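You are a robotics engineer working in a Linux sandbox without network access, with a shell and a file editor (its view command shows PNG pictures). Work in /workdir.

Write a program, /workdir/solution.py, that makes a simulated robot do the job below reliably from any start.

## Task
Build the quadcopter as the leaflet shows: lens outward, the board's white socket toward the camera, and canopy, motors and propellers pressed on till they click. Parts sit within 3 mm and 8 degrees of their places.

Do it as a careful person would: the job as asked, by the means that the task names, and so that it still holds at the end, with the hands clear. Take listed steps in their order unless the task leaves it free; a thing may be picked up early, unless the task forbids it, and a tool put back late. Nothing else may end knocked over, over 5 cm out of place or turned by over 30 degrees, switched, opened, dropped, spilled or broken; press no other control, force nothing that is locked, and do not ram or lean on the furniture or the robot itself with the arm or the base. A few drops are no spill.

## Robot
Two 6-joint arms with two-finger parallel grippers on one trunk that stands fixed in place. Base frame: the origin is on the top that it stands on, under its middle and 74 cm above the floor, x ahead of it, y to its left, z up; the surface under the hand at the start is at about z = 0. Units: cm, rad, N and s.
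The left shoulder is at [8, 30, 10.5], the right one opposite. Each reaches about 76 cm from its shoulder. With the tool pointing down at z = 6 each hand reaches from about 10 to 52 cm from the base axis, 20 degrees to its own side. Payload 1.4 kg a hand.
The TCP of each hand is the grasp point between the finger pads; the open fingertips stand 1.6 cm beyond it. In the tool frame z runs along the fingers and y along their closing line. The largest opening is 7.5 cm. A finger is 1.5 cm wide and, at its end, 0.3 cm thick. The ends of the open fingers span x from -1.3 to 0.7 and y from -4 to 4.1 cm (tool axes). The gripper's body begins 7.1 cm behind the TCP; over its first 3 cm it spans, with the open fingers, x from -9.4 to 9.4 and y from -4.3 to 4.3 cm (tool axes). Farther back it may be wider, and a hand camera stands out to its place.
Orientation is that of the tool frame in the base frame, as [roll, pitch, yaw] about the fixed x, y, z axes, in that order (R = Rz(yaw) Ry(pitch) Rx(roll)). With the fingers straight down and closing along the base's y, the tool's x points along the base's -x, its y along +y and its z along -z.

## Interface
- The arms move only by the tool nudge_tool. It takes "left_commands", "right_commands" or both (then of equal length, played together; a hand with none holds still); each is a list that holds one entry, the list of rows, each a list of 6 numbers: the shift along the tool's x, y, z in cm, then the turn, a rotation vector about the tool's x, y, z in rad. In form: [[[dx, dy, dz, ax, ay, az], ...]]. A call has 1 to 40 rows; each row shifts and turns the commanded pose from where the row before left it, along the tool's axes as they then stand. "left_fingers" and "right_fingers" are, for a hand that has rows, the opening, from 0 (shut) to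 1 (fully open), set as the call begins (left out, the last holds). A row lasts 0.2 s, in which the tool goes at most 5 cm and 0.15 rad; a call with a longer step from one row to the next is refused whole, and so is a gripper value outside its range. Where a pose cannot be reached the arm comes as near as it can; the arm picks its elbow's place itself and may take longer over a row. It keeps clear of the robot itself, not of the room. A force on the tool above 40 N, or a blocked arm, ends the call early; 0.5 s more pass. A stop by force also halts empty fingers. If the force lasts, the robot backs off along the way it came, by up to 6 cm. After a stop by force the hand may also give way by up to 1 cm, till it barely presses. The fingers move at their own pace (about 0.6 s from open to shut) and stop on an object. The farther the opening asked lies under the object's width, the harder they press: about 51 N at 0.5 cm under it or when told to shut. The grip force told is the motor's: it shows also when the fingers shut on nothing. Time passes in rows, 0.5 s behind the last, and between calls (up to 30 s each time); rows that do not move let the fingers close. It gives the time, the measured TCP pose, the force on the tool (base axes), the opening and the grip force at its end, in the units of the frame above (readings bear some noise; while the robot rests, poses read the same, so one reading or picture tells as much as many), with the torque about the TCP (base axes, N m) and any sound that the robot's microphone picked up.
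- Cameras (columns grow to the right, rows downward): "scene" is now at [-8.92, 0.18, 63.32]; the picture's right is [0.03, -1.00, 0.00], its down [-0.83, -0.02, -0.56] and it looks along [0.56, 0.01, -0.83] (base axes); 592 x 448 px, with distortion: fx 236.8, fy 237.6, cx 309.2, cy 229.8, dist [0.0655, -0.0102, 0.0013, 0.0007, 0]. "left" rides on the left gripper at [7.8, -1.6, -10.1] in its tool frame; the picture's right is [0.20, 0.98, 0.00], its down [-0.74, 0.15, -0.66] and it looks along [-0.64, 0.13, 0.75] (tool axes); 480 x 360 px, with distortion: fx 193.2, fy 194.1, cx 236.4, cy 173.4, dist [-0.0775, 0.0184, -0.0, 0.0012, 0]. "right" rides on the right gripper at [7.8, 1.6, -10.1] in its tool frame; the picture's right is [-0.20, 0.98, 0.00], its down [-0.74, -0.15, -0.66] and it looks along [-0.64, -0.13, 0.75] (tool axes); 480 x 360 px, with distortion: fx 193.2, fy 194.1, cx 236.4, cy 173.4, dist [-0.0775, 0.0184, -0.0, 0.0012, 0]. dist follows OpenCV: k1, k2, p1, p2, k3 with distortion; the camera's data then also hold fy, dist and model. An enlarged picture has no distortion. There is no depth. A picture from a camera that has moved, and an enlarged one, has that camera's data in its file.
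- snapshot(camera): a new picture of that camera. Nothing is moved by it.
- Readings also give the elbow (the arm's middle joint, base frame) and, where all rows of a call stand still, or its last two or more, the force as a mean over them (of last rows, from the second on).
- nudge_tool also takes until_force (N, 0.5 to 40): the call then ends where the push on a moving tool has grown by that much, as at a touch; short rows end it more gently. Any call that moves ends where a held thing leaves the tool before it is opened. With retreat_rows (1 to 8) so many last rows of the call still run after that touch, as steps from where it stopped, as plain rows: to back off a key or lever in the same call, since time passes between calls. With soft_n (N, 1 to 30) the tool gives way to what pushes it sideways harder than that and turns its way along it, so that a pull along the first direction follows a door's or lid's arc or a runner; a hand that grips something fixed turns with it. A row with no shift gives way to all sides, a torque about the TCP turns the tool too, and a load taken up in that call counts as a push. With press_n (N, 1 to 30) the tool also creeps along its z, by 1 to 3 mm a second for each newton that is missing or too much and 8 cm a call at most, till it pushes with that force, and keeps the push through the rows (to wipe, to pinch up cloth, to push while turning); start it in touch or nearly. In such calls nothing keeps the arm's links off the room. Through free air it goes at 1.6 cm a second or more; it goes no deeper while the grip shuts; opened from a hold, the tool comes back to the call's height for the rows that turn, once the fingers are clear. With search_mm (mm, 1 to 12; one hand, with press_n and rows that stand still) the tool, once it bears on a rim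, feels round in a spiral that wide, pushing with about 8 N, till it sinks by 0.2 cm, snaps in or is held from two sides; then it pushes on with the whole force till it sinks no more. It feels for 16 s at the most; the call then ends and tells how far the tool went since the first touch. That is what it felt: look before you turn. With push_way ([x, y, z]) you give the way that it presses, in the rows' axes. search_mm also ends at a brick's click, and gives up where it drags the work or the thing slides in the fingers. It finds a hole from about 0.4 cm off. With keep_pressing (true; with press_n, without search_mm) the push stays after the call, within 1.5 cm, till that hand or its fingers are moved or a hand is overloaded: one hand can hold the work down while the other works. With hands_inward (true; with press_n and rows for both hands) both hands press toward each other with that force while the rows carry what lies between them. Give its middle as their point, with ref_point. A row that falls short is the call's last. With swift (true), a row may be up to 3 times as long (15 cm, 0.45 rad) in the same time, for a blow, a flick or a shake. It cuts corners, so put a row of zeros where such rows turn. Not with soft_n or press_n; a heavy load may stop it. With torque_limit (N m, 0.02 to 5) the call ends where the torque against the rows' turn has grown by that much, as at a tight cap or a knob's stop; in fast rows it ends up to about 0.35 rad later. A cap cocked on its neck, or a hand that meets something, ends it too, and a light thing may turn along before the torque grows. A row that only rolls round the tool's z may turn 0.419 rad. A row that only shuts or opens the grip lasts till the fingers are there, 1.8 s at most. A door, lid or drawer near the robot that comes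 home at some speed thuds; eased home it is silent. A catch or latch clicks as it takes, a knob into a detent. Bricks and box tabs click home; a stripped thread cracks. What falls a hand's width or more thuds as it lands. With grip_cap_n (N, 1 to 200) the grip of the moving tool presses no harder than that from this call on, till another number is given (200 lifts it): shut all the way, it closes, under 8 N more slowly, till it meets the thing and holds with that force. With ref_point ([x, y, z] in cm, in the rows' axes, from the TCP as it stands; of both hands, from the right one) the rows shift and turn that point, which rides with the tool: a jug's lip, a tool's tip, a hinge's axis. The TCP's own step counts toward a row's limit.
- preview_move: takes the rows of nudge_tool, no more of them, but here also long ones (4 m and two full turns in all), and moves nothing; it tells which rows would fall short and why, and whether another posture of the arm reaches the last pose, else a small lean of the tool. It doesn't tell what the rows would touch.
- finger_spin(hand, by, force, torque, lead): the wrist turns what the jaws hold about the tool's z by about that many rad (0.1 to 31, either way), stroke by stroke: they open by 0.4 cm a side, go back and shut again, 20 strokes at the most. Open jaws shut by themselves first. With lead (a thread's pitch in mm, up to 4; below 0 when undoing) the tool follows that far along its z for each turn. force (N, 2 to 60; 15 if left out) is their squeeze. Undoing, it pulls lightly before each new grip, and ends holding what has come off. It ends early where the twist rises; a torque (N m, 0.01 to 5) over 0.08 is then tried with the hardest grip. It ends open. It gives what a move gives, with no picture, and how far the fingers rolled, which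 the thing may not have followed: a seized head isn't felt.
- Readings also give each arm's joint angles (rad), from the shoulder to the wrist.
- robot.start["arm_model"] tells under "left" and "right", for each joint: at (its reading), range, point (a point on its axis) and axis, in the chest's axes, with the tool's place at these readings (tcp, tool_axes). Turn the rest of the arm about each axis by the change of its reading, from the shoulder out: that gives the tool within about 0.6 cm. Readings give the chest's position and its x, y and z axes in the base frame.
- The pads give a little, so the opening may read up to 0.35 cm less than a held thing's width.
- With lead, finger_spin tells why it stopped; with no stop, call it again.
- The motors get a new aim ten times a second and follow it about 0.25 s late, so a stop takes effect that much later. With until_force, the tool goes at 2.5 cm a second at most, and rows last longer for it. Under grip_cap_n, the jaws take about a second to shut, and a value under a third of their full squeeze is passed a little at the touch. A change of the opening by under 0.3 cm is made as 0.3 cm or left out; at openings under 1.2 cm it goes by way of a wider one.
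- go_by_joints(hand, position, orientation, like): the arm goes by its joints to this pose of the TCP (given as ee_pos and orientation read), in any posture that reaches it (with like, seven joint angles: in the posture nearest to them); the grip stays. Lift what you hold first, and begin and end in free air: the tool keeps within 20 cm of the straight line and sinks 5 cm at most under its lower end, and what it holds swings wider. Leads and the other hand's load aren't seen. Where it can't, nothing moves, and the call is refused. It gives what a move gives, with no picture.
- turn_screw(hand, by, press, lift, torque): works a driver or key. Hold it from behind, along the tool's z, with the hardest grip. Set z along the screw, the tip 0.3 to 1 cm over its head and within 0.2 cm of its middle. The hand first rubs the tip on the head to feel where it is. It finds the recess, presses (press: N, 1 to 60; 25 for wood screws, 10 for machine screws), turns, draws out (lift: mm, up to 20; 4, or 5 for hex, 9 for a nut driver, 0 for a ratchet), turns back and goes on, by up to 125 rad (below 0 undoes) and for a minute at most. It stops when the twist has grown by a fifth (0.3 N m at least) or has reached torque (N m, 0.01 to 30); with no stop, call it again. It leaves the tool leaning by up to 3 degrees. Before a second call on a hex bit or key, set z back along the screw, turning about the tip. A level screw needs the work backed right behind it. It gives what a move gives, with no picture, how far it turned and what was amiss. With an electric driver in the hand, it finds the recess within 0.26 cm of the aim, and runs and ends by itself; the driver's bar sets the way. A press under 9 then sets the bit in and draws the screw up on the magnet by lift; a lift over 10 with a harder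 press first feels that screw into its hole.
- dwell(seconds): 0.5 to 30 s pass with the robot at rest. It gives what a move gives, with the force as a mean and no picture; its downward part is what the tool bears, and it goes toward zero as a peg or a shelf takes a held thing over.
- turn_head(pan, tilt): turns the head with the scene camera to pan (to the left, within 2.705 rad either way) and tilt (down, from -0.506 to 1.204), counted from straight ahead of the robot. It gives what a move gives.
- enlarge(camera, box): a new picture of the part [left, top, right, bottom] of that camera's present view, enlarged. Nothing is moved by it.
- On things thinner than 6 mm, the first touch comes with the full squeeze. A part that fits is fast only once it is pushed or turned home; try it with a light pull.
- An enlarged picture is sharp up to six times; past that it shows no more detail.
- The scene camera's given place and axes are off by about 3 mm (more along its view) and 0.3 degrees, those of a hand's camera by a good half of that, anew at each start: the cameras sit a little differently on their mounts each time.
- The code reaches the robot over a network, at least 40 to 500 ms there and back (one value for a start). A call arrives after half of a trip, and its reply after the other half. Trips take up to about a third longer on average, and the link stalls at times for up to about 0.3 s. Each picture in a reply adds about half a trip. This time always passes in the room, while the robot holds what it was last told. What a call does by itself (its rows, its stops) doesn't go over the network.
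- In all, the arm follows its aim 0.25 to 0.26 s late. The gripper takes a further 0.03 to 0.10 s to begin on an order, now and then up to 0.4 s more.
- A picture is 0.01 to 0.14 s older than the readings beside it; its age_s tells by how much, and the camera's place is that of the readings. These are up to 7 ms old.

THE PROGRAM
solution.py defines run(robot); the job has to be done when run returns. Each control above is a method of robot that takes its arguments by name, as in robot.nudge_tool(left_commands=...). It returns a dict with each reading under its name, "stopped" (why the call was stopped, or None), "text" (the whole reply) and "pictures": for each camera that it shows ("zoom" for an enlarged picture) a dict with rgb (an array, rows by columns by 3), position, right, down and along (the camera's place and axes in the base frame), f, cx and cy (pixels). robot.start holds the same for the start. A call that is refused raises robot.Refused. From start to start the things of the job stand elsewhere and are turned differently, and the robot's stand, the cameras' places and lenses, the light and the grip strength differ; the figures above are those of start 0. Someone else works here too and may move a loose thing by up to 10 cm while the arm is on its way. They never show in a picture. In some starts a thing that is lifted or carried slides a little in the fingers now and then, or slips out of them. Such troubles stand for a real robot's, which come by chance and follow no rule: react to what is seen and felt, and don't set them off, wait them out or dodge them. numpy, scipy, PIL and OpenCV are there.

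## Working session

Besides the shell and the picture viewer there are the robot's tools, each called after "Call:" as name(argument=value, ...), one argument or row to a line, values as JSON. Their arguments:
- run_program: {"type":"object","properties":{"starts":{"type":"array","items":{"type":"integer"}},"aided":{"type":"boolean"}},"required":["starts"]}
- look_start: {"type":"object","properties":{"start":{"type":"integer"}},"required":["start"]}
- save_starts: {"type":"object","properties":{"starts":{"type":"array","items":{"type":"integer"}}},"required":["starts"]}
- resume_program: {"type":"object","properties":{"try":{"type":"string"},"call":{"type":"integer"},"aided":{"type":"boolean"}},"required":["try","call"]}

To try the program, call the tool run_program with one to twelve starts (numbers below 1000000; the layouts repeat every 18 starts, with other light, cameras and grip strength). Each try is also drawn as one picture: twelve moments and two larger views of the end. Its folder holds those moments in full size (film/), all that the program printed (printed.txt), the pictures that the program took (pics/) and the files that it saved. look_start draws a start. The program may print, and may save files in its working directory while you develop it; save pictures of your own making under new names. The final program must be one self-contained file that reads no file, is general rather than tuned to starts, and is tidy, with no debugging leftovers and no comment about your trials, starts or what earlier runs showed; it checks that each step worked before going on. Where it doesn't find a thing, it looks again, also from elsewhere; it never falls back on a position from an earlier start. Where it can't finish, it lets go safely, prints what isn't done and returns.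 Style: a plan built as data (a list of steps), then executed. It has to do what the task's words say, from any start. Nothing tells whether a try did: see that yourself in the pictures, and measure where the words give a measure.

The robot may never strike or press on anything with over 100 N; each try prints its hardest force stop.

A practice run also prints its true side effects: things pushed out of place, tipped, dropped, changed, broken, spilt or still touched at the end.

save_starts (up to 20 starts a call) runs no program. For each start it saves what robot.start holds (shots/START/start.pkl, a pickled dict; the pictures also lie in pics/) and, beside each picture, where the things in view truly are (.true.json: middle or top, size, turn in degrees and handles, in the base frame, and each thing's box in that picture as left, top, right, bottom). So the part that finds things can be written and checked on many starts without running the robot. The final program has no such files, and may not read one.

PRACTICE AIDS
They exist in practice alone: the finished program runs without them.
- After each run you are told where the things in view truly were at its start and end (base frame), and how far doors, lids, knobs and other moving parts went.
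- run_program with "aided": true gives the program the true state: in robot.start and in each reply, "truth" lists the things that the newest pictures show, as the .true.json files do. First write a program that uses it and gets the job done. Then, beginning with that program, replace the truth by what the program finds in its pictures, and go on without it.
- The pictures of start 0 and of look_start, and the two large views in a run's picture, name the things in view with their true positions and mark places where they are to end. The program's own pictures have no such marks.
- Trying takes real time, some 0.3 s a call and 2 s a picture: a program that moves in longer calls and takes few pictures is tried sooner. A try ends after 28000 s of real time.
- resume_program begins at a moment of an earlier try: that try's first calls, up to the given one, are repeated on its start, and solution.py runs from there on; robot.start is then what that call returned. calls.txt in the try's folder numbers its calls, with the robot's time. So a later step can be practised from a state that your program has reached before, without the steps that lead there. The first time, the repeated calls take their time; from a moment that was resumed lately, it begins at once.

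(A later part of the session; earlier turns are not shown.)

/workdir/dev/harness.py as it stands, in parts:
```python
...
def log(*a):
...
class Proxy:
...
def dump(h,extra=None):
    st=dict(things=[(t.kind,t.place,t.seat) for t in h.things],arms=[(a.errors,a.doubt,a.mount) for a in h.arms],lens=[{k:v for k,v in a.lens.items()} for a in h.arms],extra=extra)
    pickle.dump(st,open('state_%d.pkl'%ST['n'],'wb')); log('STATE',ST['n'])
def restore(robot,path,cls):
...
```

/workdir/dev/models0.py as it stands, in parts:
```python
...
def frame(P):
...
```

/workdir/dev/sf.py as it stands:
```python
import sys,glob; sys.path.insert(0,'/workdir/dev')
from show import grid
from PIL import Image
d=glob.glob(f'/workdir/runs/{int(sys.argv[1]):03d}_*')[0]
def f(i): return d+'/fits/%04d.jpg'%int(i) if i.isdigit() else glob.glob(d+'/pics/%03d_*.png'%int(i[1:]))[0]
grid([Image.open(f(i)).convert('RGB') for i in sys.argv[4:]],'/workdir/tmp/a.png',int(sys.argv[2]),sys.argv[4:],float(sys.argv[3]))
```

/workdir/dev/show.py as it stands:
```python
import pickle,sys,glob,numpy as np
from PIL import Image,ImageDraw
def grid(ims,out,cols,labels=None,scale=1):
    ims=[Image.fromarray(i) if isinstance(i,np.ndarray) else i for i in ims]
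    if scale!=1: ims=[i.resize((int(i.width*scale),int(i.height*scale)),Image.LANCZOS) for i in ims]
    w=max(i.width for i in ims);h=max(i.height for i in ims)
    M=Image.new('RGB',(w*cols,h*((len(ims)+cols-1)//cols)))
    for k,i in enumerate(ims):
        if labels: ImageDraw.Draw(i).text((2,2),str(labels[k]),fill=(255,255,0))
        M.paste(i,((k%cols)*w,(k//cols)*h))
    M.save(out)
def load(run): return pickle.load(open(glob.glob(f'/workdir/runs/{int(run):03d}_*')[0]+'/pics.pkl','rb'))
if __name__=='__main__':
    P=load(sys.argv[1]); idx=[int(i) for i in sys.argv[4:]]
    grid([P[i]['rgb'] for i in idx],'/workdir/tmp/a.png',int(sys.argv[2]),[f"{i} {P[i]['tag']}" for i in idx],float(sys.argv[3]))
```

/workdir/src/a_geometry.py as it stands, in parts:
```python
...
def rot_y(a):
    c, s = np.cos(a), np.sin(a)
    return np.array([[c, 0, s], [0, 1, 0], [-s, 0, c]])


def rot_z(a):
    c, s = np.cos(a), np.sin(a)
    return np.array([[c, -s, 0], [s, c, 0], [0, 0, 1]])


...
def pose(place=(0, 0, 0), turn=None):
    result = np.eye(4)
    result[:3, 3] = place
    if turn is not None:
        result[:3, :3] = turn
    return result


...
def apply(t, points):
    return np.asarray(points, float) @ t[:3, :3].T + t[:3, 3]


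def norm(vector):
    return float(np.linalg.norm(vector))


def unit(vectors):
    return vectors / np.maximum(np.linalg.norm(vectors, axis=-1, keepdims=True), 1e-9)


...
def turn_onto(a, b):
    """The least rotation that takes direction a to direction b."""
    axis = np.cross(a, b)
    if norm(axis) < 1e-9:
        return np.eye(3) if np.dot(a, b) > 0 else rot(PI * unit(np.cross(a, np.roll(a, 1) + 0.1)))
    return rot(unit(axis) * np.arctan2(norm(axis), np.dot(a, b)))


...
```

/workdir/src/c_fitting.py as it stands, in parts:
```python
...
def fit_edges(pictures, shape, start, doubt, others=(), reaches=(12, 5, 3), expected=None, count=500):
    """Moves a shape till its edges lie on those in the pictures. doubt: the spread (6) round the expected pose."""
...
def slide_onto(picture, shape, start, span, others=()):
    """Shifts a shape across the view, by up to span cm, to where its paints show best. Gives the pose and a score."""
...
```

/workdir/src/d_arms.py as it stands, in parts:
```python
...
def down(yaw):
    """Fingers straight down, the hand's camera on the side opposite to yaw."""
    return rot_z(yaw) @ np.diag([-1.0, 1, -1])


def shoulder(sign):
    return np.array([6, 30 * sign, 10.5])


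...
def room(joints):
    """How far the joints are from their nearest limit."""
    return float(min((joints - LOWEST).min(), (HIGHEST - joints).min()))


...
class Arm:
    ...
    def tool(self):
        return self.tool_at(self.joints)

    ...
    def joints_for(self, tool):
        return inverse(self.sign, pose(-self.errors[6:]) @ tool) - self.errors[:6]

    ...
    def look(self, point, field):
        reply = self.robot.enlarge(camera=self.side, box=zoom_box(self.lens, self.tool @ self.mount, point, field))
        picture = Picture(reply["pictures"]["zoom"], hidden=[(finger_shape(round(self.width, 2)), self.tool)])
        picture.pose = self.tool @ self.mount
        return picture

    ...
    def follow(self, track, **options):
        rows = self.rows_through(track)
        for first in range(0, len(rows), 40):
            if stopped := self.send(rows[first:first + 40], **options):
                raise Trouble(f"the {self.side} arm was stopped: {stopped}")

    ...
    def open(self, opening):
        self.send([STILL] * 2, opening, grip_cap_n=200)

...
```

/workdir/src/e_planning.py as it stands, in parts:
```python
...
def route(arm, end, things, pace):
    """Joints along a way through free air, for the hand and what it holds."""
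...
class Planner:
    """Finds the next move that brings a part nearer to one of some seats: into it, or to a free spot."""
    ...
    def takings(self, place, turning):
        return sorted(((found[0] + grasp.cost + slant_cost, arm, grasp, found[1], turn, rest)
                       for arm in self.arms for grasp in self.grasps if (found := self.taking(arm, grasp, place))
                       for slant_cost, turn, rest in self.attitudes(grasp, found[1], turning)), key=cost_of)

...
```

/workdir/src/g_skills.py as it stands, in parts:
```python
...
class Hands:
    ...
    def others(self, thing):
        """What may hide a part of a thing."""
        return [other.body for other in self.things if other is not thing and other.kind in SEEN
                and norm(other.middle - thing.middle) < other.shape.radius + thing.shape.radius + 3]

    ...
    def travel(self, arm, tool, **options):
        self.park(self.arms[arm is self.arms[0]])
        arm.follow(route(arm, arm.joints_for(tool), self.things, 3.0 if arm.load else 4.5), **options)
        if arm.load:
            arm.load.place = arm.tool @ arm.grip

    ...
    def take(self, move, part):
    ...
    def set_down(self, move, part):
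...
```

Call:
resume_program(
  try="008_start1",
  call=18,
  aided=true,
)

```text
start 1: the program ran to its end; ended at 214 s after 93 calls; force stops 0; side effects: quad battery is still touched; picture: runs/009_start1/film.png
truly, at the start (base frame, cm): quadcopter frame middle [22.8, 7.4, 2.0], turned -81.0 degrees; flight battery middle [31.4, 34.0, 0.8], turned 176.0 degrees; flight board middle [36.0, 24.3, 1.9], turned -122.0 degrees; flight camera middle [23.3, 33.1, 1.2], turned 50.0 degrees; quadcopter motor middle [38.2, 15.3, 0.9], turned -116.0 degrees; quadcopter motor middle [44.7, 46.0, 0.9], turned 5.0 degrees; quadcopter motor middle [34.6, 9.6, 0.9], turned 155.0 degrees; quadcopter motor middle [46.6, 17.0, 0.9], turned 178.0 degrees; orange propeller middle [42.4, -29.5, 0.6], turned 14.0 degrees; blue propeller middle [17.6, -15.4, 0.6], turned -137.0 degrees; orange propeller middle [40.9, 4.0, 0.6], turned -96.0 degrees; blue propeller middle [34.0, -13.8, 1.5], turned 95.0 degrees; white canopy middle [46.1, -1.6, 1.3], turned -90.0 degrees; board rest middle [36.0, 24.3, 0.7], turned -122.0 degrees; propeller board middle [34.8, -14.5, 0.8], turned -90.0 degrees; quadcopter leaflet middle [60.9, 10.0, 13.3], turned -90.0 degrees
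truly, at the end (base frame, cm): quadcopter frame middle [23.3, 7.4, 2.0], turned -79.0 degrees; flight battery middle [23.3, 7.4, 5.3], turned 101.0 degrees; flight board middle [36.0, 24.3, 1.9], turned -122.0 degrees; flight camera middle [23.3, 33.1, 1.2], turned 50.0 degrees; quadcopter motor middle [38.2, 15.3, 0.9], turned -116.0 degrees; quadcopter motor middle [44.7, 46.0, 0.9], turned 5.0 degrees; quadcopter motor middle [34.6, 9.6, 0.9], turned 155.0 degrees; quadcopter motor middle [46.6, 17.0, 0.9], turned 178.0 degrees; orange propeller middle [42.4, -29.5, 0.6], turned 14.0 degrees; blue propeller middle [17.6, -15.4, 0.6], turned -137.0 degrees; orange propeller middle [40.9, 4.0, 0.6], turned -96.0 degrees; blue propeller middle [34.0, -13.8, 1.5], turned 95.0 degrees; white canopy middle [46.1, -1.6, 1.3], turned -90.0 degrees; board rest middle [36.0, 24.3, 0.7], turned -122.0 degrees; propeller board middle [34.8, -14.5, 0.8], turned -90.0 degrees; quadcopter leaflet middle [60.9, 10.0, 13.3], turned -90.0 degrees
calls 111 clock 213.9 wall 380.23362398147583
```

```bash
cd /workdir && grep -E 'RESULT|grip \[' runs/009_start1/log.txt | cut -c1-250; grep -E 'search_mm' runs/009_start1/log.txt | cut -c1-420; grep -E '^slid' runs/009_start1/log.txt | tr '\n' ' ' | sed 's/slid //g'
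```

```text
grip [0.18 0.02 -0.21 0.00 0.01 0.00]
RESULT A from [0.15 0.25 0.72] [0.03 -0.30 -0.18] to [-0.08 0.32 0.46] [-0.52 -0.40 0.44] frame [0.14 0.11 -0.07] 0.3 pitch in hand -0.1 F [-1.30 0.60 6.40]
RESULT B from [-0.16 0.44 0.91] [0.22 0.87 1.08] to [-0.14 0.46 0.46] [0.29 0.77 1.25] frame [0.08 0.05 -0.03] 0.2 pitch in hand 0.0 F [0.80 -0.40 10.10]
RESULT C from [-0.05 0.09 0.90] [0.05 -0.19 -0.01] to [0.13 0.10 0.47] [-0.14 -0.03 1.16] frame [0.11 0.11 -0.02] 0.2 pitch in hand 0.3 F [0.10 -0.20 2.70]
RESULT A from [-0.01 0.19 0.96] [-0.41 0.24 0.66] to [-0.02 0.11 -0.04] [0.24 -0.15 -0.32] frame [0.14 0.34 0.00] 1.2 pitch in hand 0.0 F [-0.40 0.10 -0.50]
RESULT B from [0.06 -0.03 1.04] [-0.00 -0.31 -0.16] to [-0.02 -0.25 0.63] [-1.34 0.38 1.25] frame [0.30 -0.09 -0.03] 0.1 pitch in hand 1.4 F [0.50 -2.00 8.30]
RESULT C from [0.04 0.03 1.06] [0.41 -0.05 0.63] to [0.23 -0.05 0.51] [0.47 -0.13 0.52] frame [0.10 0.08 -0.01] 0.2 pitch in hand 0.0 F [0.00 -0.20 2.70]
RESULT A from [-0.27 -0.04 1.67] [3.79 0.57 0.03] to [-0.25 -0.05 1.73] [2.87 0.41 0.78] frame [0.13 0.11 0.04] 0.1 pitch in hand 0.0 F [-0.50 -1.50 7.90]
RESULT B from [-0.19 -0.02 1.24] [1.44 0.67 0.43] to [0.24 -0.00 0.60] [0.99 0.41 0.03] frame [0.10 0.20 -0.02] 0.5 pitch in hand 0.0 F [-0.10 -2.70 2.50]
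RESULT C from [-0.20 0.04 0.94] [0.42 0.09 0.06] to [0.02 0.04 0.11] [0.18 0.48 -0.31] frame [0.02 0.17 0.01] 0.8 pitch in hand 0.3 F [-0.70 -0.50 4.40]
RESULT A from [0.06 -0.10 0.94] [0.05 -0.01 -0.05] to [0.06 -0.19 0.32] [-4.39 0.40 -0.06] frame [0.10 0.12 -0.10] 0.1 pitch in hand 1.8 F [-1.10 2.90 5.30]
RESULT B from [0.02 0.02 0.82] [0.23 -0.30 0.71] to [0.10 -0.14 0.49] [-0.04 -0.37 1.08] frame [0.09 0.09 -0.00] 0.1 pitch in hand 0.0 F [0.70 -0.80 8.80]
RESULT C from [-0.02 0.09 0.91] [0.23 0.22 -0.42] to [0.02 0.01 0.06] [0.50 0.47 -0.39] frame [0.10 -0.04 0.02] 0.4 pitch in hand 0.0 F [-0.40 -1.00 1.00]
35 t71 L3 {'press_n': 8, 'search_mm': 3} -> [22.43 7.04 4.34] F-1 1 6 w2.41 g33  {'the left tool went since the first touch': [0.03, 0.12, 0.01]}
55 t104 L3 {'press_n': 8, 'search_mm': 3} -> [22.24 7.18 3.87] F-0 0 -0 w2.41 g33 stopped in row 3 (left hand): it sank and bears again, or is held from two sides; the commanded pose is now the measured one {'the left tool went since the first touch': [0.1, 0.43, -0.5], 'stopped in row 3 (left hand)': 'it sank and bears again, or is held from two sides; the commanded pose is now the measured one'}
75 t147 L3 {'press_n': 8, 'search_mm': 3} -> [22.35 7.27 5.53] F-0 -2 8 w2.42 g34  {'the left tool went since the first touch': [0.04, 0.0, 0.04]}
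95 t191 L3 {'press_n': 8, 'search_mm': 3} -> [22.47 7.09 4.15] F-1 3 5 w2.41 g33  {'the left tool went since the first touch': [0.03, -0.02, -0.2]}
0.00 0.05 0.04 0.05 0.06 0.06 0.04 0.07 0.04 0.06 0.07 0.07 0.01 0.06 0.03 0.07 0.05 0.05 0.02 0.05 0.09 0.01 0.02 0.05 0.04 0.03 0.04 0.04 0.04 0.04 0.06 0.04 0.05 0.01 0.03 0.01 0.02 
```

```bash
cd /workdir && sed -n 8,50p runs/009_start1/log.txt | cut -c1-130; python3 dev/sf.py 9 3 1.2 4 9 10 11 12 13
```

```text
  #3 refit battery m0.71 n376 [-0.01 -0.11 0.04] [0.23 0.03 -0.09]
miss [-0.00 -0.16 0.12] [0.30 0.00 -0.36]
26 t43 L5 {'grip_cap_n': 35, 'left_fingers': 0.0} -> [31.29 33.58 2.23] F-0 -1 1 w2.41 g33  
27 t45 L3  -> [31.25 33.65 6.21] F1 0 -2 w2.41 g34  
  #4 refit battery m0.77 n314 [-0.02 0.03 -0.00] [-0.60 -0.04 -0.06]
  #5 refit battery m0.77 n317 [0.00 -0.00 -0.00] [-0.07 -0.03 -0.01]
slid 0.00
grip [0.18 0.02 -0.21 0.00 0.01 0.00]
29 t48 L14  -> [21.99 6.88 7.92] F0 0 -0 w2.41 g33  
  #6 find frame m0.84 n333 [-0.08 0.05 -0.02] [0.20 -0.06 -0.14]
31 t50 L5  -> [21.91 6.87 6.97] F-0 -1 0 w2.41 g33  
  #7 refit battery m0.88 n244 [0.01 -0.06 0.05] [-0.50 -0.84 -0.97]
slid 0.05
  #8 refit frame m0.82 n222 [-0.03 -0.03 -0.01] [0.04 -0.10 -0.06]
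33 t53 L7  -> [22.28 6.78 4.56] F1 0 0 w2.41 g33  
  #9 refit battery m0.81 n226 [0.04 0.04 -0.02] [-0.13 -0.54 0.63]
slid 0.04
  #10 refit frame m0.82 n232 [-0.03 0.05 -0.00] [0.05 -0.01 0.04]
35 t71 L3 {'press_n': 8, 'search_mm': 3} -> [22.43 7.04 4.34] F-1 1 6 w2.41 g33  {'the left tool went since the first touch': [0.0
TEXT ['the left tool went since the first touch: [0.03, 0.12, 0.01]']
  #11 refit battery m0.72 n223 [0.06 0.08 -0.11] [0.07 -0.10 0.78]
slid 0.05
  #12 refit frame m0.86 n222 [0.14 0.11 -0.07] [0.13 0.02 0.29]
RESULT A from [0.15 0.25 0.72] [0.03 -0.30 -0.18] to [-0.08 0.32 0.46] [-0.52 -0.40 0.44] frame [0.14 0.11 -0.07] 0.3 pitch in han
37 t72 L2  -> [22.65 6.94 6.69] F0 -1 -1 w2.41 g34  
  #13 refit battery m0.87 n217 [-0.06 -0.09 0.12] [-0.60 -0.37 -0.99]
slid 0.06
  #14 refit frame m0.85 n226 [-0.08 -0.09 0.10] [-0.10 -0.08 -0.26]
39 t74 L7  -> [22.35 6.99 4.82] F0 0 0 w2.41 g33  
  #15 refit battery m0.71 n233 [0.05 0.09 -0.10] [0.51 0.40 1.01]
slid 0.06
  #16 refit frame m0.85 n227 [-0.08 -0.01 -0.02] [0.06 0.12 -0.01]
41 t76 L2  -> [22.38 6.96 4.46] F-0 -0 0 w2.41 g33  
42 t81 L24  -> [22.47 7.03 4.35] F1 -0 10 w2.41 g33  
  #17 refit battery m0.79 n221 [0.01 -0.02 0.06] [0.08 -0.97 -0.24]
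slid 0.04
  #18 refit frame m0.83 n237 [0.08 0.05 -0.03] [-0.03 0.06 0.22]
RESULT B from [-0.16 0.44 0.91] [0.22 0.87 1.08] to [-0.14 0.46 0.46] [0.29 0.77 1.25] frame [0.08 0.05 -0.03] 0.2 pitch in hand 0
44 t83 L2  -> [22.40 7.02 6.65] F-1 1 -1 w2.41 g34  
  #19 refit battery m0.90 n243 [-0.04 -0.09 0.10] [-0.27 -0.53 -1.05]
slid 0.07
  #20 refit frame m0.83 n232 [-0.05 -0.04 0.01] [-0.09 -0.03 -0.22]
46 t85 L7  -> [22.06 6.92 4.73] F0 0 -1 w2.41 g34  
```

View /workdir/tmp/a.png

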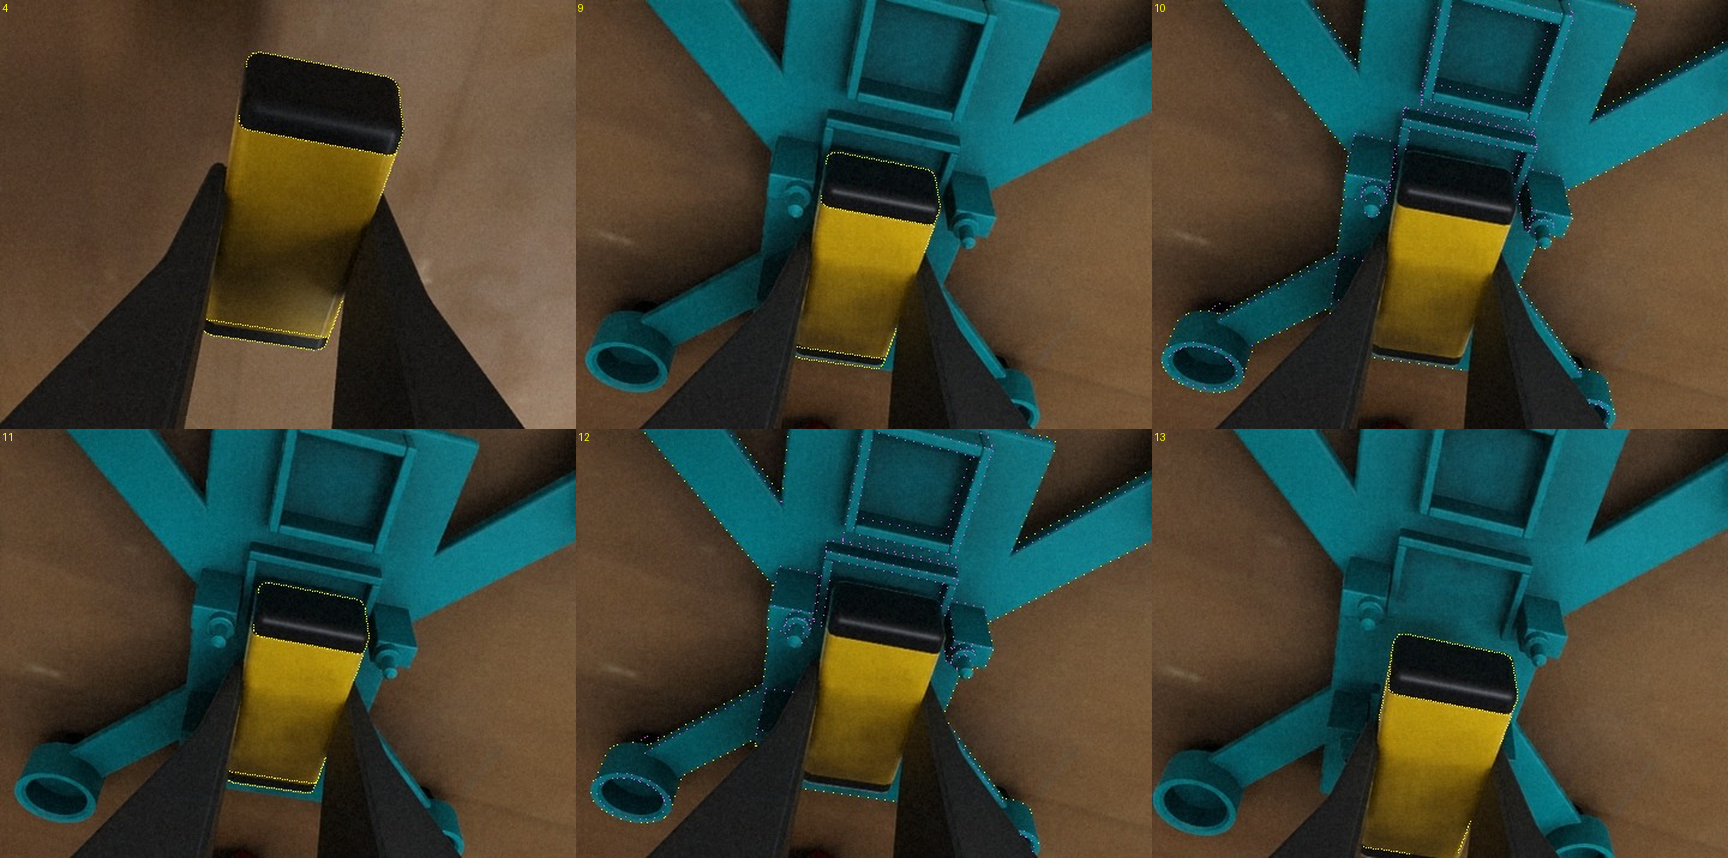

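```bash
cd /workdir && cat > dev/exp2.py <<'E'
from harness import *
def views(h,targets,out,spec):
    for side,roll,lean,ht in spec:
        arm=h.arms[side]; c=targets[0][0]; outward=np.arctan2(*(c[:2]-shoulder(arm.sign)[:2])[::-1])
        turn=down(outward+roll)@rot_y(lean); tool=pose(c+ht*UP-0.3*ht*turn[:,0]*0,turn)
        if room(arm.joints_for(tool))<0.02: continue
        h.travel(arm,tool,opening=7.5)
        w=arm.look(h.frame.middle,17); T,_=slide_onto(w,h.frame.shape,h.frame.place,1.2,h.others(h.frame))
        f=fit_edges([w],h.frame.shape,T,np.array([1,1,1,.03,.03,.05]),h.others(h.frame),(14,7,3,3)); log('view','frame',f,h.frame.place,w,h.frame.shape,h.others(h.frame))
        ps=[w]+[arm.look(apply(f.pose@inv(h.frame.place),c),fld) for c,fld in targets]
        out.append([dict(rgb=p.rgb.astype('u1'),f=p.f,centre=p.centre,pose=inv(f.pose)@p.pose,tool=inv(f.pose)@arm.tool,width=arm.width) for p in ps])
    pickle.dump(out,open('views.pkl','wb'))
SPEC=[(0,0,0,4),(0,1.5,0,4),(0,-1.5,0,4),(1,0,0,4),(1,1.5,0,4),(1,-1.5,0,4),(0,0.7,0.5,5),(1,-0.7,-0.4,5)]
def show_under(h,kind,tag):
    p=min([t for t in h.things if t.kind==kind and t.seat is None],key=lambda t:norm(t.middle-[25,0,0]))
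    pl=Planner(h.arms,p,[h.frame.place@pose((0,0,9))],h.things)
    t=[t for t in pl.takings(p.place,False)][0]; m=Move(0,t[1],t[2],t[3],t[3],t[3]); h.take(m,p); arm=m.arm; other=h.arms[arm is h.arms[0]]
    for k in range(2):
        # point the tool at the other arm's camera
        cam=(other.tool@other.mount); target=apply(cam,[0,-4+0*k,17]); z=unit(cam[:3,3]-target+[0,0,6*k-3]); 
        best=None
        for r in np.arange(0,2*PI,0.3):
            R=turn_onto(UP,z)@rot_z(r); T=pose(target,R); q=arm.joints_for(T)
            if best is None or room(q)>room(best): best=q
        log('room',room(best),target)
        if room(best)<0: continue
        arm.follow(route(arm,best,h.things,4)); other.look(apply(arm.tool@arm.grip,p.shape.middle),8); log('UNDER',tag,ST['n'])
    h.set_down(m,p)
def run(robot,state,what):
    robot=Proxy(robot)
    try:
        h=restore(robot,state,Hands); F=h.frame.place
        if what=='battery': views(h,[(apply(F,[0,0,2.3]),6),(apply(F,[0,POCKET,2]),4)],[],SPEC)
        if what=='camera': views(h,[(apply(F,[0,POCKET,3]),4.5),(apply(F,[0,0,4.4]),7.5)],[],SPEC)
    except Exception:
        log(traceback.format_exc()); print(traceback.format_exc()[-600:])
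    print('calls',ST['n'],'clock',ST['clock'],'wall',time.time()-ST['t0'])
E
cat > solution.py <<'E'
import sys; sys.path.insert(0,'/workdir/dev')
def run(robot):
    import exp2
    if robot.start['clock']<150: exp2.run(robot,'/workdir/runs/008_start1/state_78.pkl','battery')
    else: exp2.run(robot,'/workdir/runs/008_start1/state_245.pkl','camera')
E
```

```text
(no output)
```

Call:
resume_program(
  try="008_start1",
  call=78,
)

```text
start 1: the program ran to its end; ended at 124 s after 29 calls; force stops 0; side effects: none; picture: runs/010_start1/film.png
truly, at the start (base frame, cm): quadcopter frame middle [22.8, 7.4, 2.0], turned -81.0 degrees; flight battery middle [31.4, 34.0, 0.8], turned 176.0 degrees; flight board middle [36.0, 24.3, 1.9], turned -122.0 degrees; flight camera middle [23.3, 33.1, 1.2], turned 50.0 degrees; quadcopter motor middle [38.2, 15.3, 0.9], turned -116.0 degrees; quadcopter motor middle [44.7, 46.0, 0.9], turned 5.0 degrees; quadcopter motor middle [34.6, 9.6, 0.9], turned 155.0 degrees; quadcopter motor middle [46.6, 17.0, 0.9], turned 178.0 degrees; orange propeller middle [42.4, -29.5, 0.6], turned 14.0 degrees; blue propeller middle [17.6, -15.4, 0.6], turned -137.0 degrees; orange propeller middle [40.9, 4.0, 0.6], turned -96.0 degrees; blue propeller middle [34.0, -13.8, 1.5], turned 95.0 degrees; white canopy middle [46.1, -1.6, 1.3], turned -90.0 degrees; board rest middle [36.0, 24.3, 0.7], turned -122.0 degrees; propeller board middle [34.8, -14.5, 0.8], turned -90.0 degrees; quadcopter leaflet middle [60.9, 10.0, 13.3], turned -90.0 degrees
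truly, at the end (base frame, cm): quadcopter frame middle [22.8, 7.4, 2.0], turned -81.0 degrees; flight battery middle [22.8, 7.3, 2.6], turned 99.0 degrees; flight board middle [36.0, 24.3, 1.9], turned -122.0 degrees; flight camera middle [23.3, 33.1, 1.2], turned 50.0 degrees; quadcopter motor middle [38.2, 15.3, 0.9], turned -116.0 degrees; quadcopter motor middle [44.7, 46.0, 0.9], turned 5.0 degrees; quadcopter motor middle [34.6, 9.6, 0.9], turned 155.0 degrees; quadcopter motor middle [46.6, 17.0, 0.9], turned 178.0 degrees; blue propeller middle [17.6, -15.4, 0.6], turned -137.0 degrees; orange propeller middle [40.9, 4.0, 0.6], turned -96.0 degrees; blue propeller middle [34.0, -13.8, 1.5], turned 95.0 degrees; white canopy middle [46.1, -1.6, 1.3], turned -90.0 degrees; board rest middle [36.0, 24.3, 0.7], turned -122.0 degrees; propeller board middle [34.8, -14.5, 0.8], turned -90.0 degrees; quadcopter leaflet middle [60.9, 10.0, 13.3], turned -90.0 degrees
calls 107 clock 122.7 wall 53.505669593811035
```

Call:
resume_program(
  try="008_start1",
  call=245,
)

```text
start 1: the program ran to its end; ended at 259 s after 26 calls; force stops 1, the hardest at 40 N; side effects: none; picture: runs/011_start1/film.png
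truly, at the start (base frame, cm): quadcopter frame middle [22.8, 7.4, 2.0], turned -81.0 degrees; flight battery middle [31.4, 34.0, 0.8], turned 176.0 degrees; flight board middle [36.0, 24.3, 1.9], turned -122.0 degrees; flight camera middle [23.3, 33.1, 1.2], turned 50.0 degrees; quadcopter motor middle [38.2, 15.3, 0.9], turned -116.0 degrees; quadcopter motor middle [44.7, 46.0, 0.9], turned 5.0 degrees; quadcopter motor middle [34.6, 9.6, 0.9], turned 155.0 degrees; quadcopter motor middle [46.6, 17.0, 0.9], turned 178.0 degrees; orange propeller middle [42.4, -29.5, 0.6], turned 14.0 degrees; blue propeller middle [17.6, -15.4, 0.6], turned -137.0 degrees; orange propeller middle [40.9, 4.0, 0.6], turned -96.0 degrees; blue propeller middle [34.0, -13.8, 1.5], turned 95.0 degrees; white canopy middle [46.1, -1.6, 1.3], turned -90.0 degrees; board rest middle [36.0, 24.3, 0.7], turned -122.0 degrees; propeller board middle [34.8, -14.5, 0.8], turned -90.0 degrees; quadcopter leaflet middle [60.9, 10.0, 13.3], turned -90.0 degrees
truly, at the end (base frame, cm): quadcopter frame middle [22.9, 7.2, 2.0], turned -81.0 degrees; flight battery middle [22.8, 7.2, 2.4], turned 99.0 degrees; flight board middle [22.9, 7.2, 4.1], turned -81.0 degrees; flight camera middle [17.4, 6.1, 3.0], turned -58.0 degrees; quadcopter motor middle [38.2, 15.3, 0.9], turned -116.0 degrees; quadcopter motor middle [44.7, 46.0, 0.9], turned 5.0 degrees; quadcopter motor middle [34.6, 9.6, 0.9], turned 155.0 degrees; quadcopter motor middle [46.6, 17.0, 0.9], turned 178.0 degrees; orange propeller middle [42.4, -29.5, 0.6], turned 14.0 degrees; blue propeller middle [17.6, -15.4, 0.6], turned -137.0 degrees; orange propeller middle [40.9, 4.0, 0.6], turned -96.0 degrees; blue propeller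 middle [34.0, -13.8, 1.5], turned 95.0 degrees; white canopy middle [22.9, 7.2, 4.5], turned -171.0 degrees; board rest middle [36.0, 24.3, 0.7], turned -122.0 degrees
^^^^^^^^^^^^^^^^^^^^^^
  File "/workdir/src/g_skills.py", line 40, in travel
    arm.follow(route(arm, arm.joints_for(tool), self.things, 3.0 if arm.load else 4.5), **options)
    ~~~~~~~~~~^^^^^^^^^^^^^^^^^^^^^^^^^^^^^^^^^^^^^^^^^^^^^^^^^^^^^^^^^^^^^^^^^^^^^^^^^^^^^^^^^^^^
  File "/workdir/src/d_arms.py", line 146, in follow
    raise Trouble(f"the {self.side} arm was stopped: {stopped}")
devtools.Trouble: the right arm was stopped: stopped in row 33 (right hand): the force on the tool passed its limit at 40 N (the readings are from after the stop); the commanded pose is now the measured one

calls 271 clock 259.4 wall 60.23878765106201
```

```bash
cd /workdir && cut -c1-200 runs/011_start1/log.txt | head -22; python3 - <<'E'
import sys; sys.path.insert(0,'/workdir/dev')
from devtools import *
A=pickle.load(open('runs/010_start1/views.pkl','rb')); print(len(A))
grid([A[i][j]['rgb'] for j in (1,2) for i in (0,1,2,5)],'tmp/a.png',4)
E
```

```text
246 t219 L17 {'left_fingers': 1.0} -> [17.76 6.01 7.54] F0 1 1 w7.50 g0  
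  #1 view frame m0.84 n228 [-0.07 0.01 -0.14] [0.55 0.50 -0.36]
250 t224 L14 {'left_fingers': 1.0} -> [17.77 6.09 7.48] F-0 -0 1 w7.50 g0  
  #2 view frame m0.74 n194 [-0.06 0.06 -0.12] [0.71 0.40 -0.09]
254 t230 L26 {'left_fingers': 1.0} -> [17.93 5.95 6.94] F-1 0 -0 w7.50 g0  
  #3 view frame m0.86 n244 [0.04 -0.14 0.01] [0.37 0.07 -0.29]
258 t236 L22  -> [25.92 29.74 32.92] F0 -0 -1 w7.50 g0  
259 t240 R14 {'right_fingers': 1.0} -> [18.65 6.07 8.02] F-0 -0 -0 w7.50 g0  
  #4 view frame m0.76 n243 [0.01 0.03 -0.12] [0.62 0.36 -0.30]
263 t244 R14 {'right_fingers': 1.0} -> [18.63 6.73 7.63] F1 -0 1 w7.50 g0  
  #5 view frame m0.83 n256 [-0.08 0.06 -0.07] [0.72 0.25 -0.14]
267 t251 R26 {'right_fingers': 1.0} -> [18.56 6.52 7.67] F0 -0 1 w7.50 g0  
  #6 view frame m0.73 n213 [-0.05 0.04 -0.17] [0.43 0.37 -0.50]
271 t259 R40 {'right_fingers': 1.0} -> [0.41 -50.31 26.75] F-2 4 2 w7.47 g0 stopped in row 33 (right hand): the force on the tool passed its limit at 40 N (the readings are from after the stop); the c
Traceback (most recent call last):
  File "/workdir/dev/exp2.py", line 34, in run
    if what=='camera': views(h,[(apply(F,[0,POCKET,3]),4.5),(apply(F,[0,0,4.4]),7.5)],[],SPEC)
                       ~~~~~^^^^^^^^^^^^^^^^^^^^^^^^^^^^^^^^^^^^^^^^^^^^^^^^^^^^^^^^^^^^^^^^^^
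  File "/workdir/dev/exp2.py", line 7, in views
    h.travel(arm,tool,opening=7.5)
    ~~~~~~~~^^^^^^^^^^^^^^^^^^^^^^
  File "/workdir/src/g_skills.py", line 40, in travel
7
```

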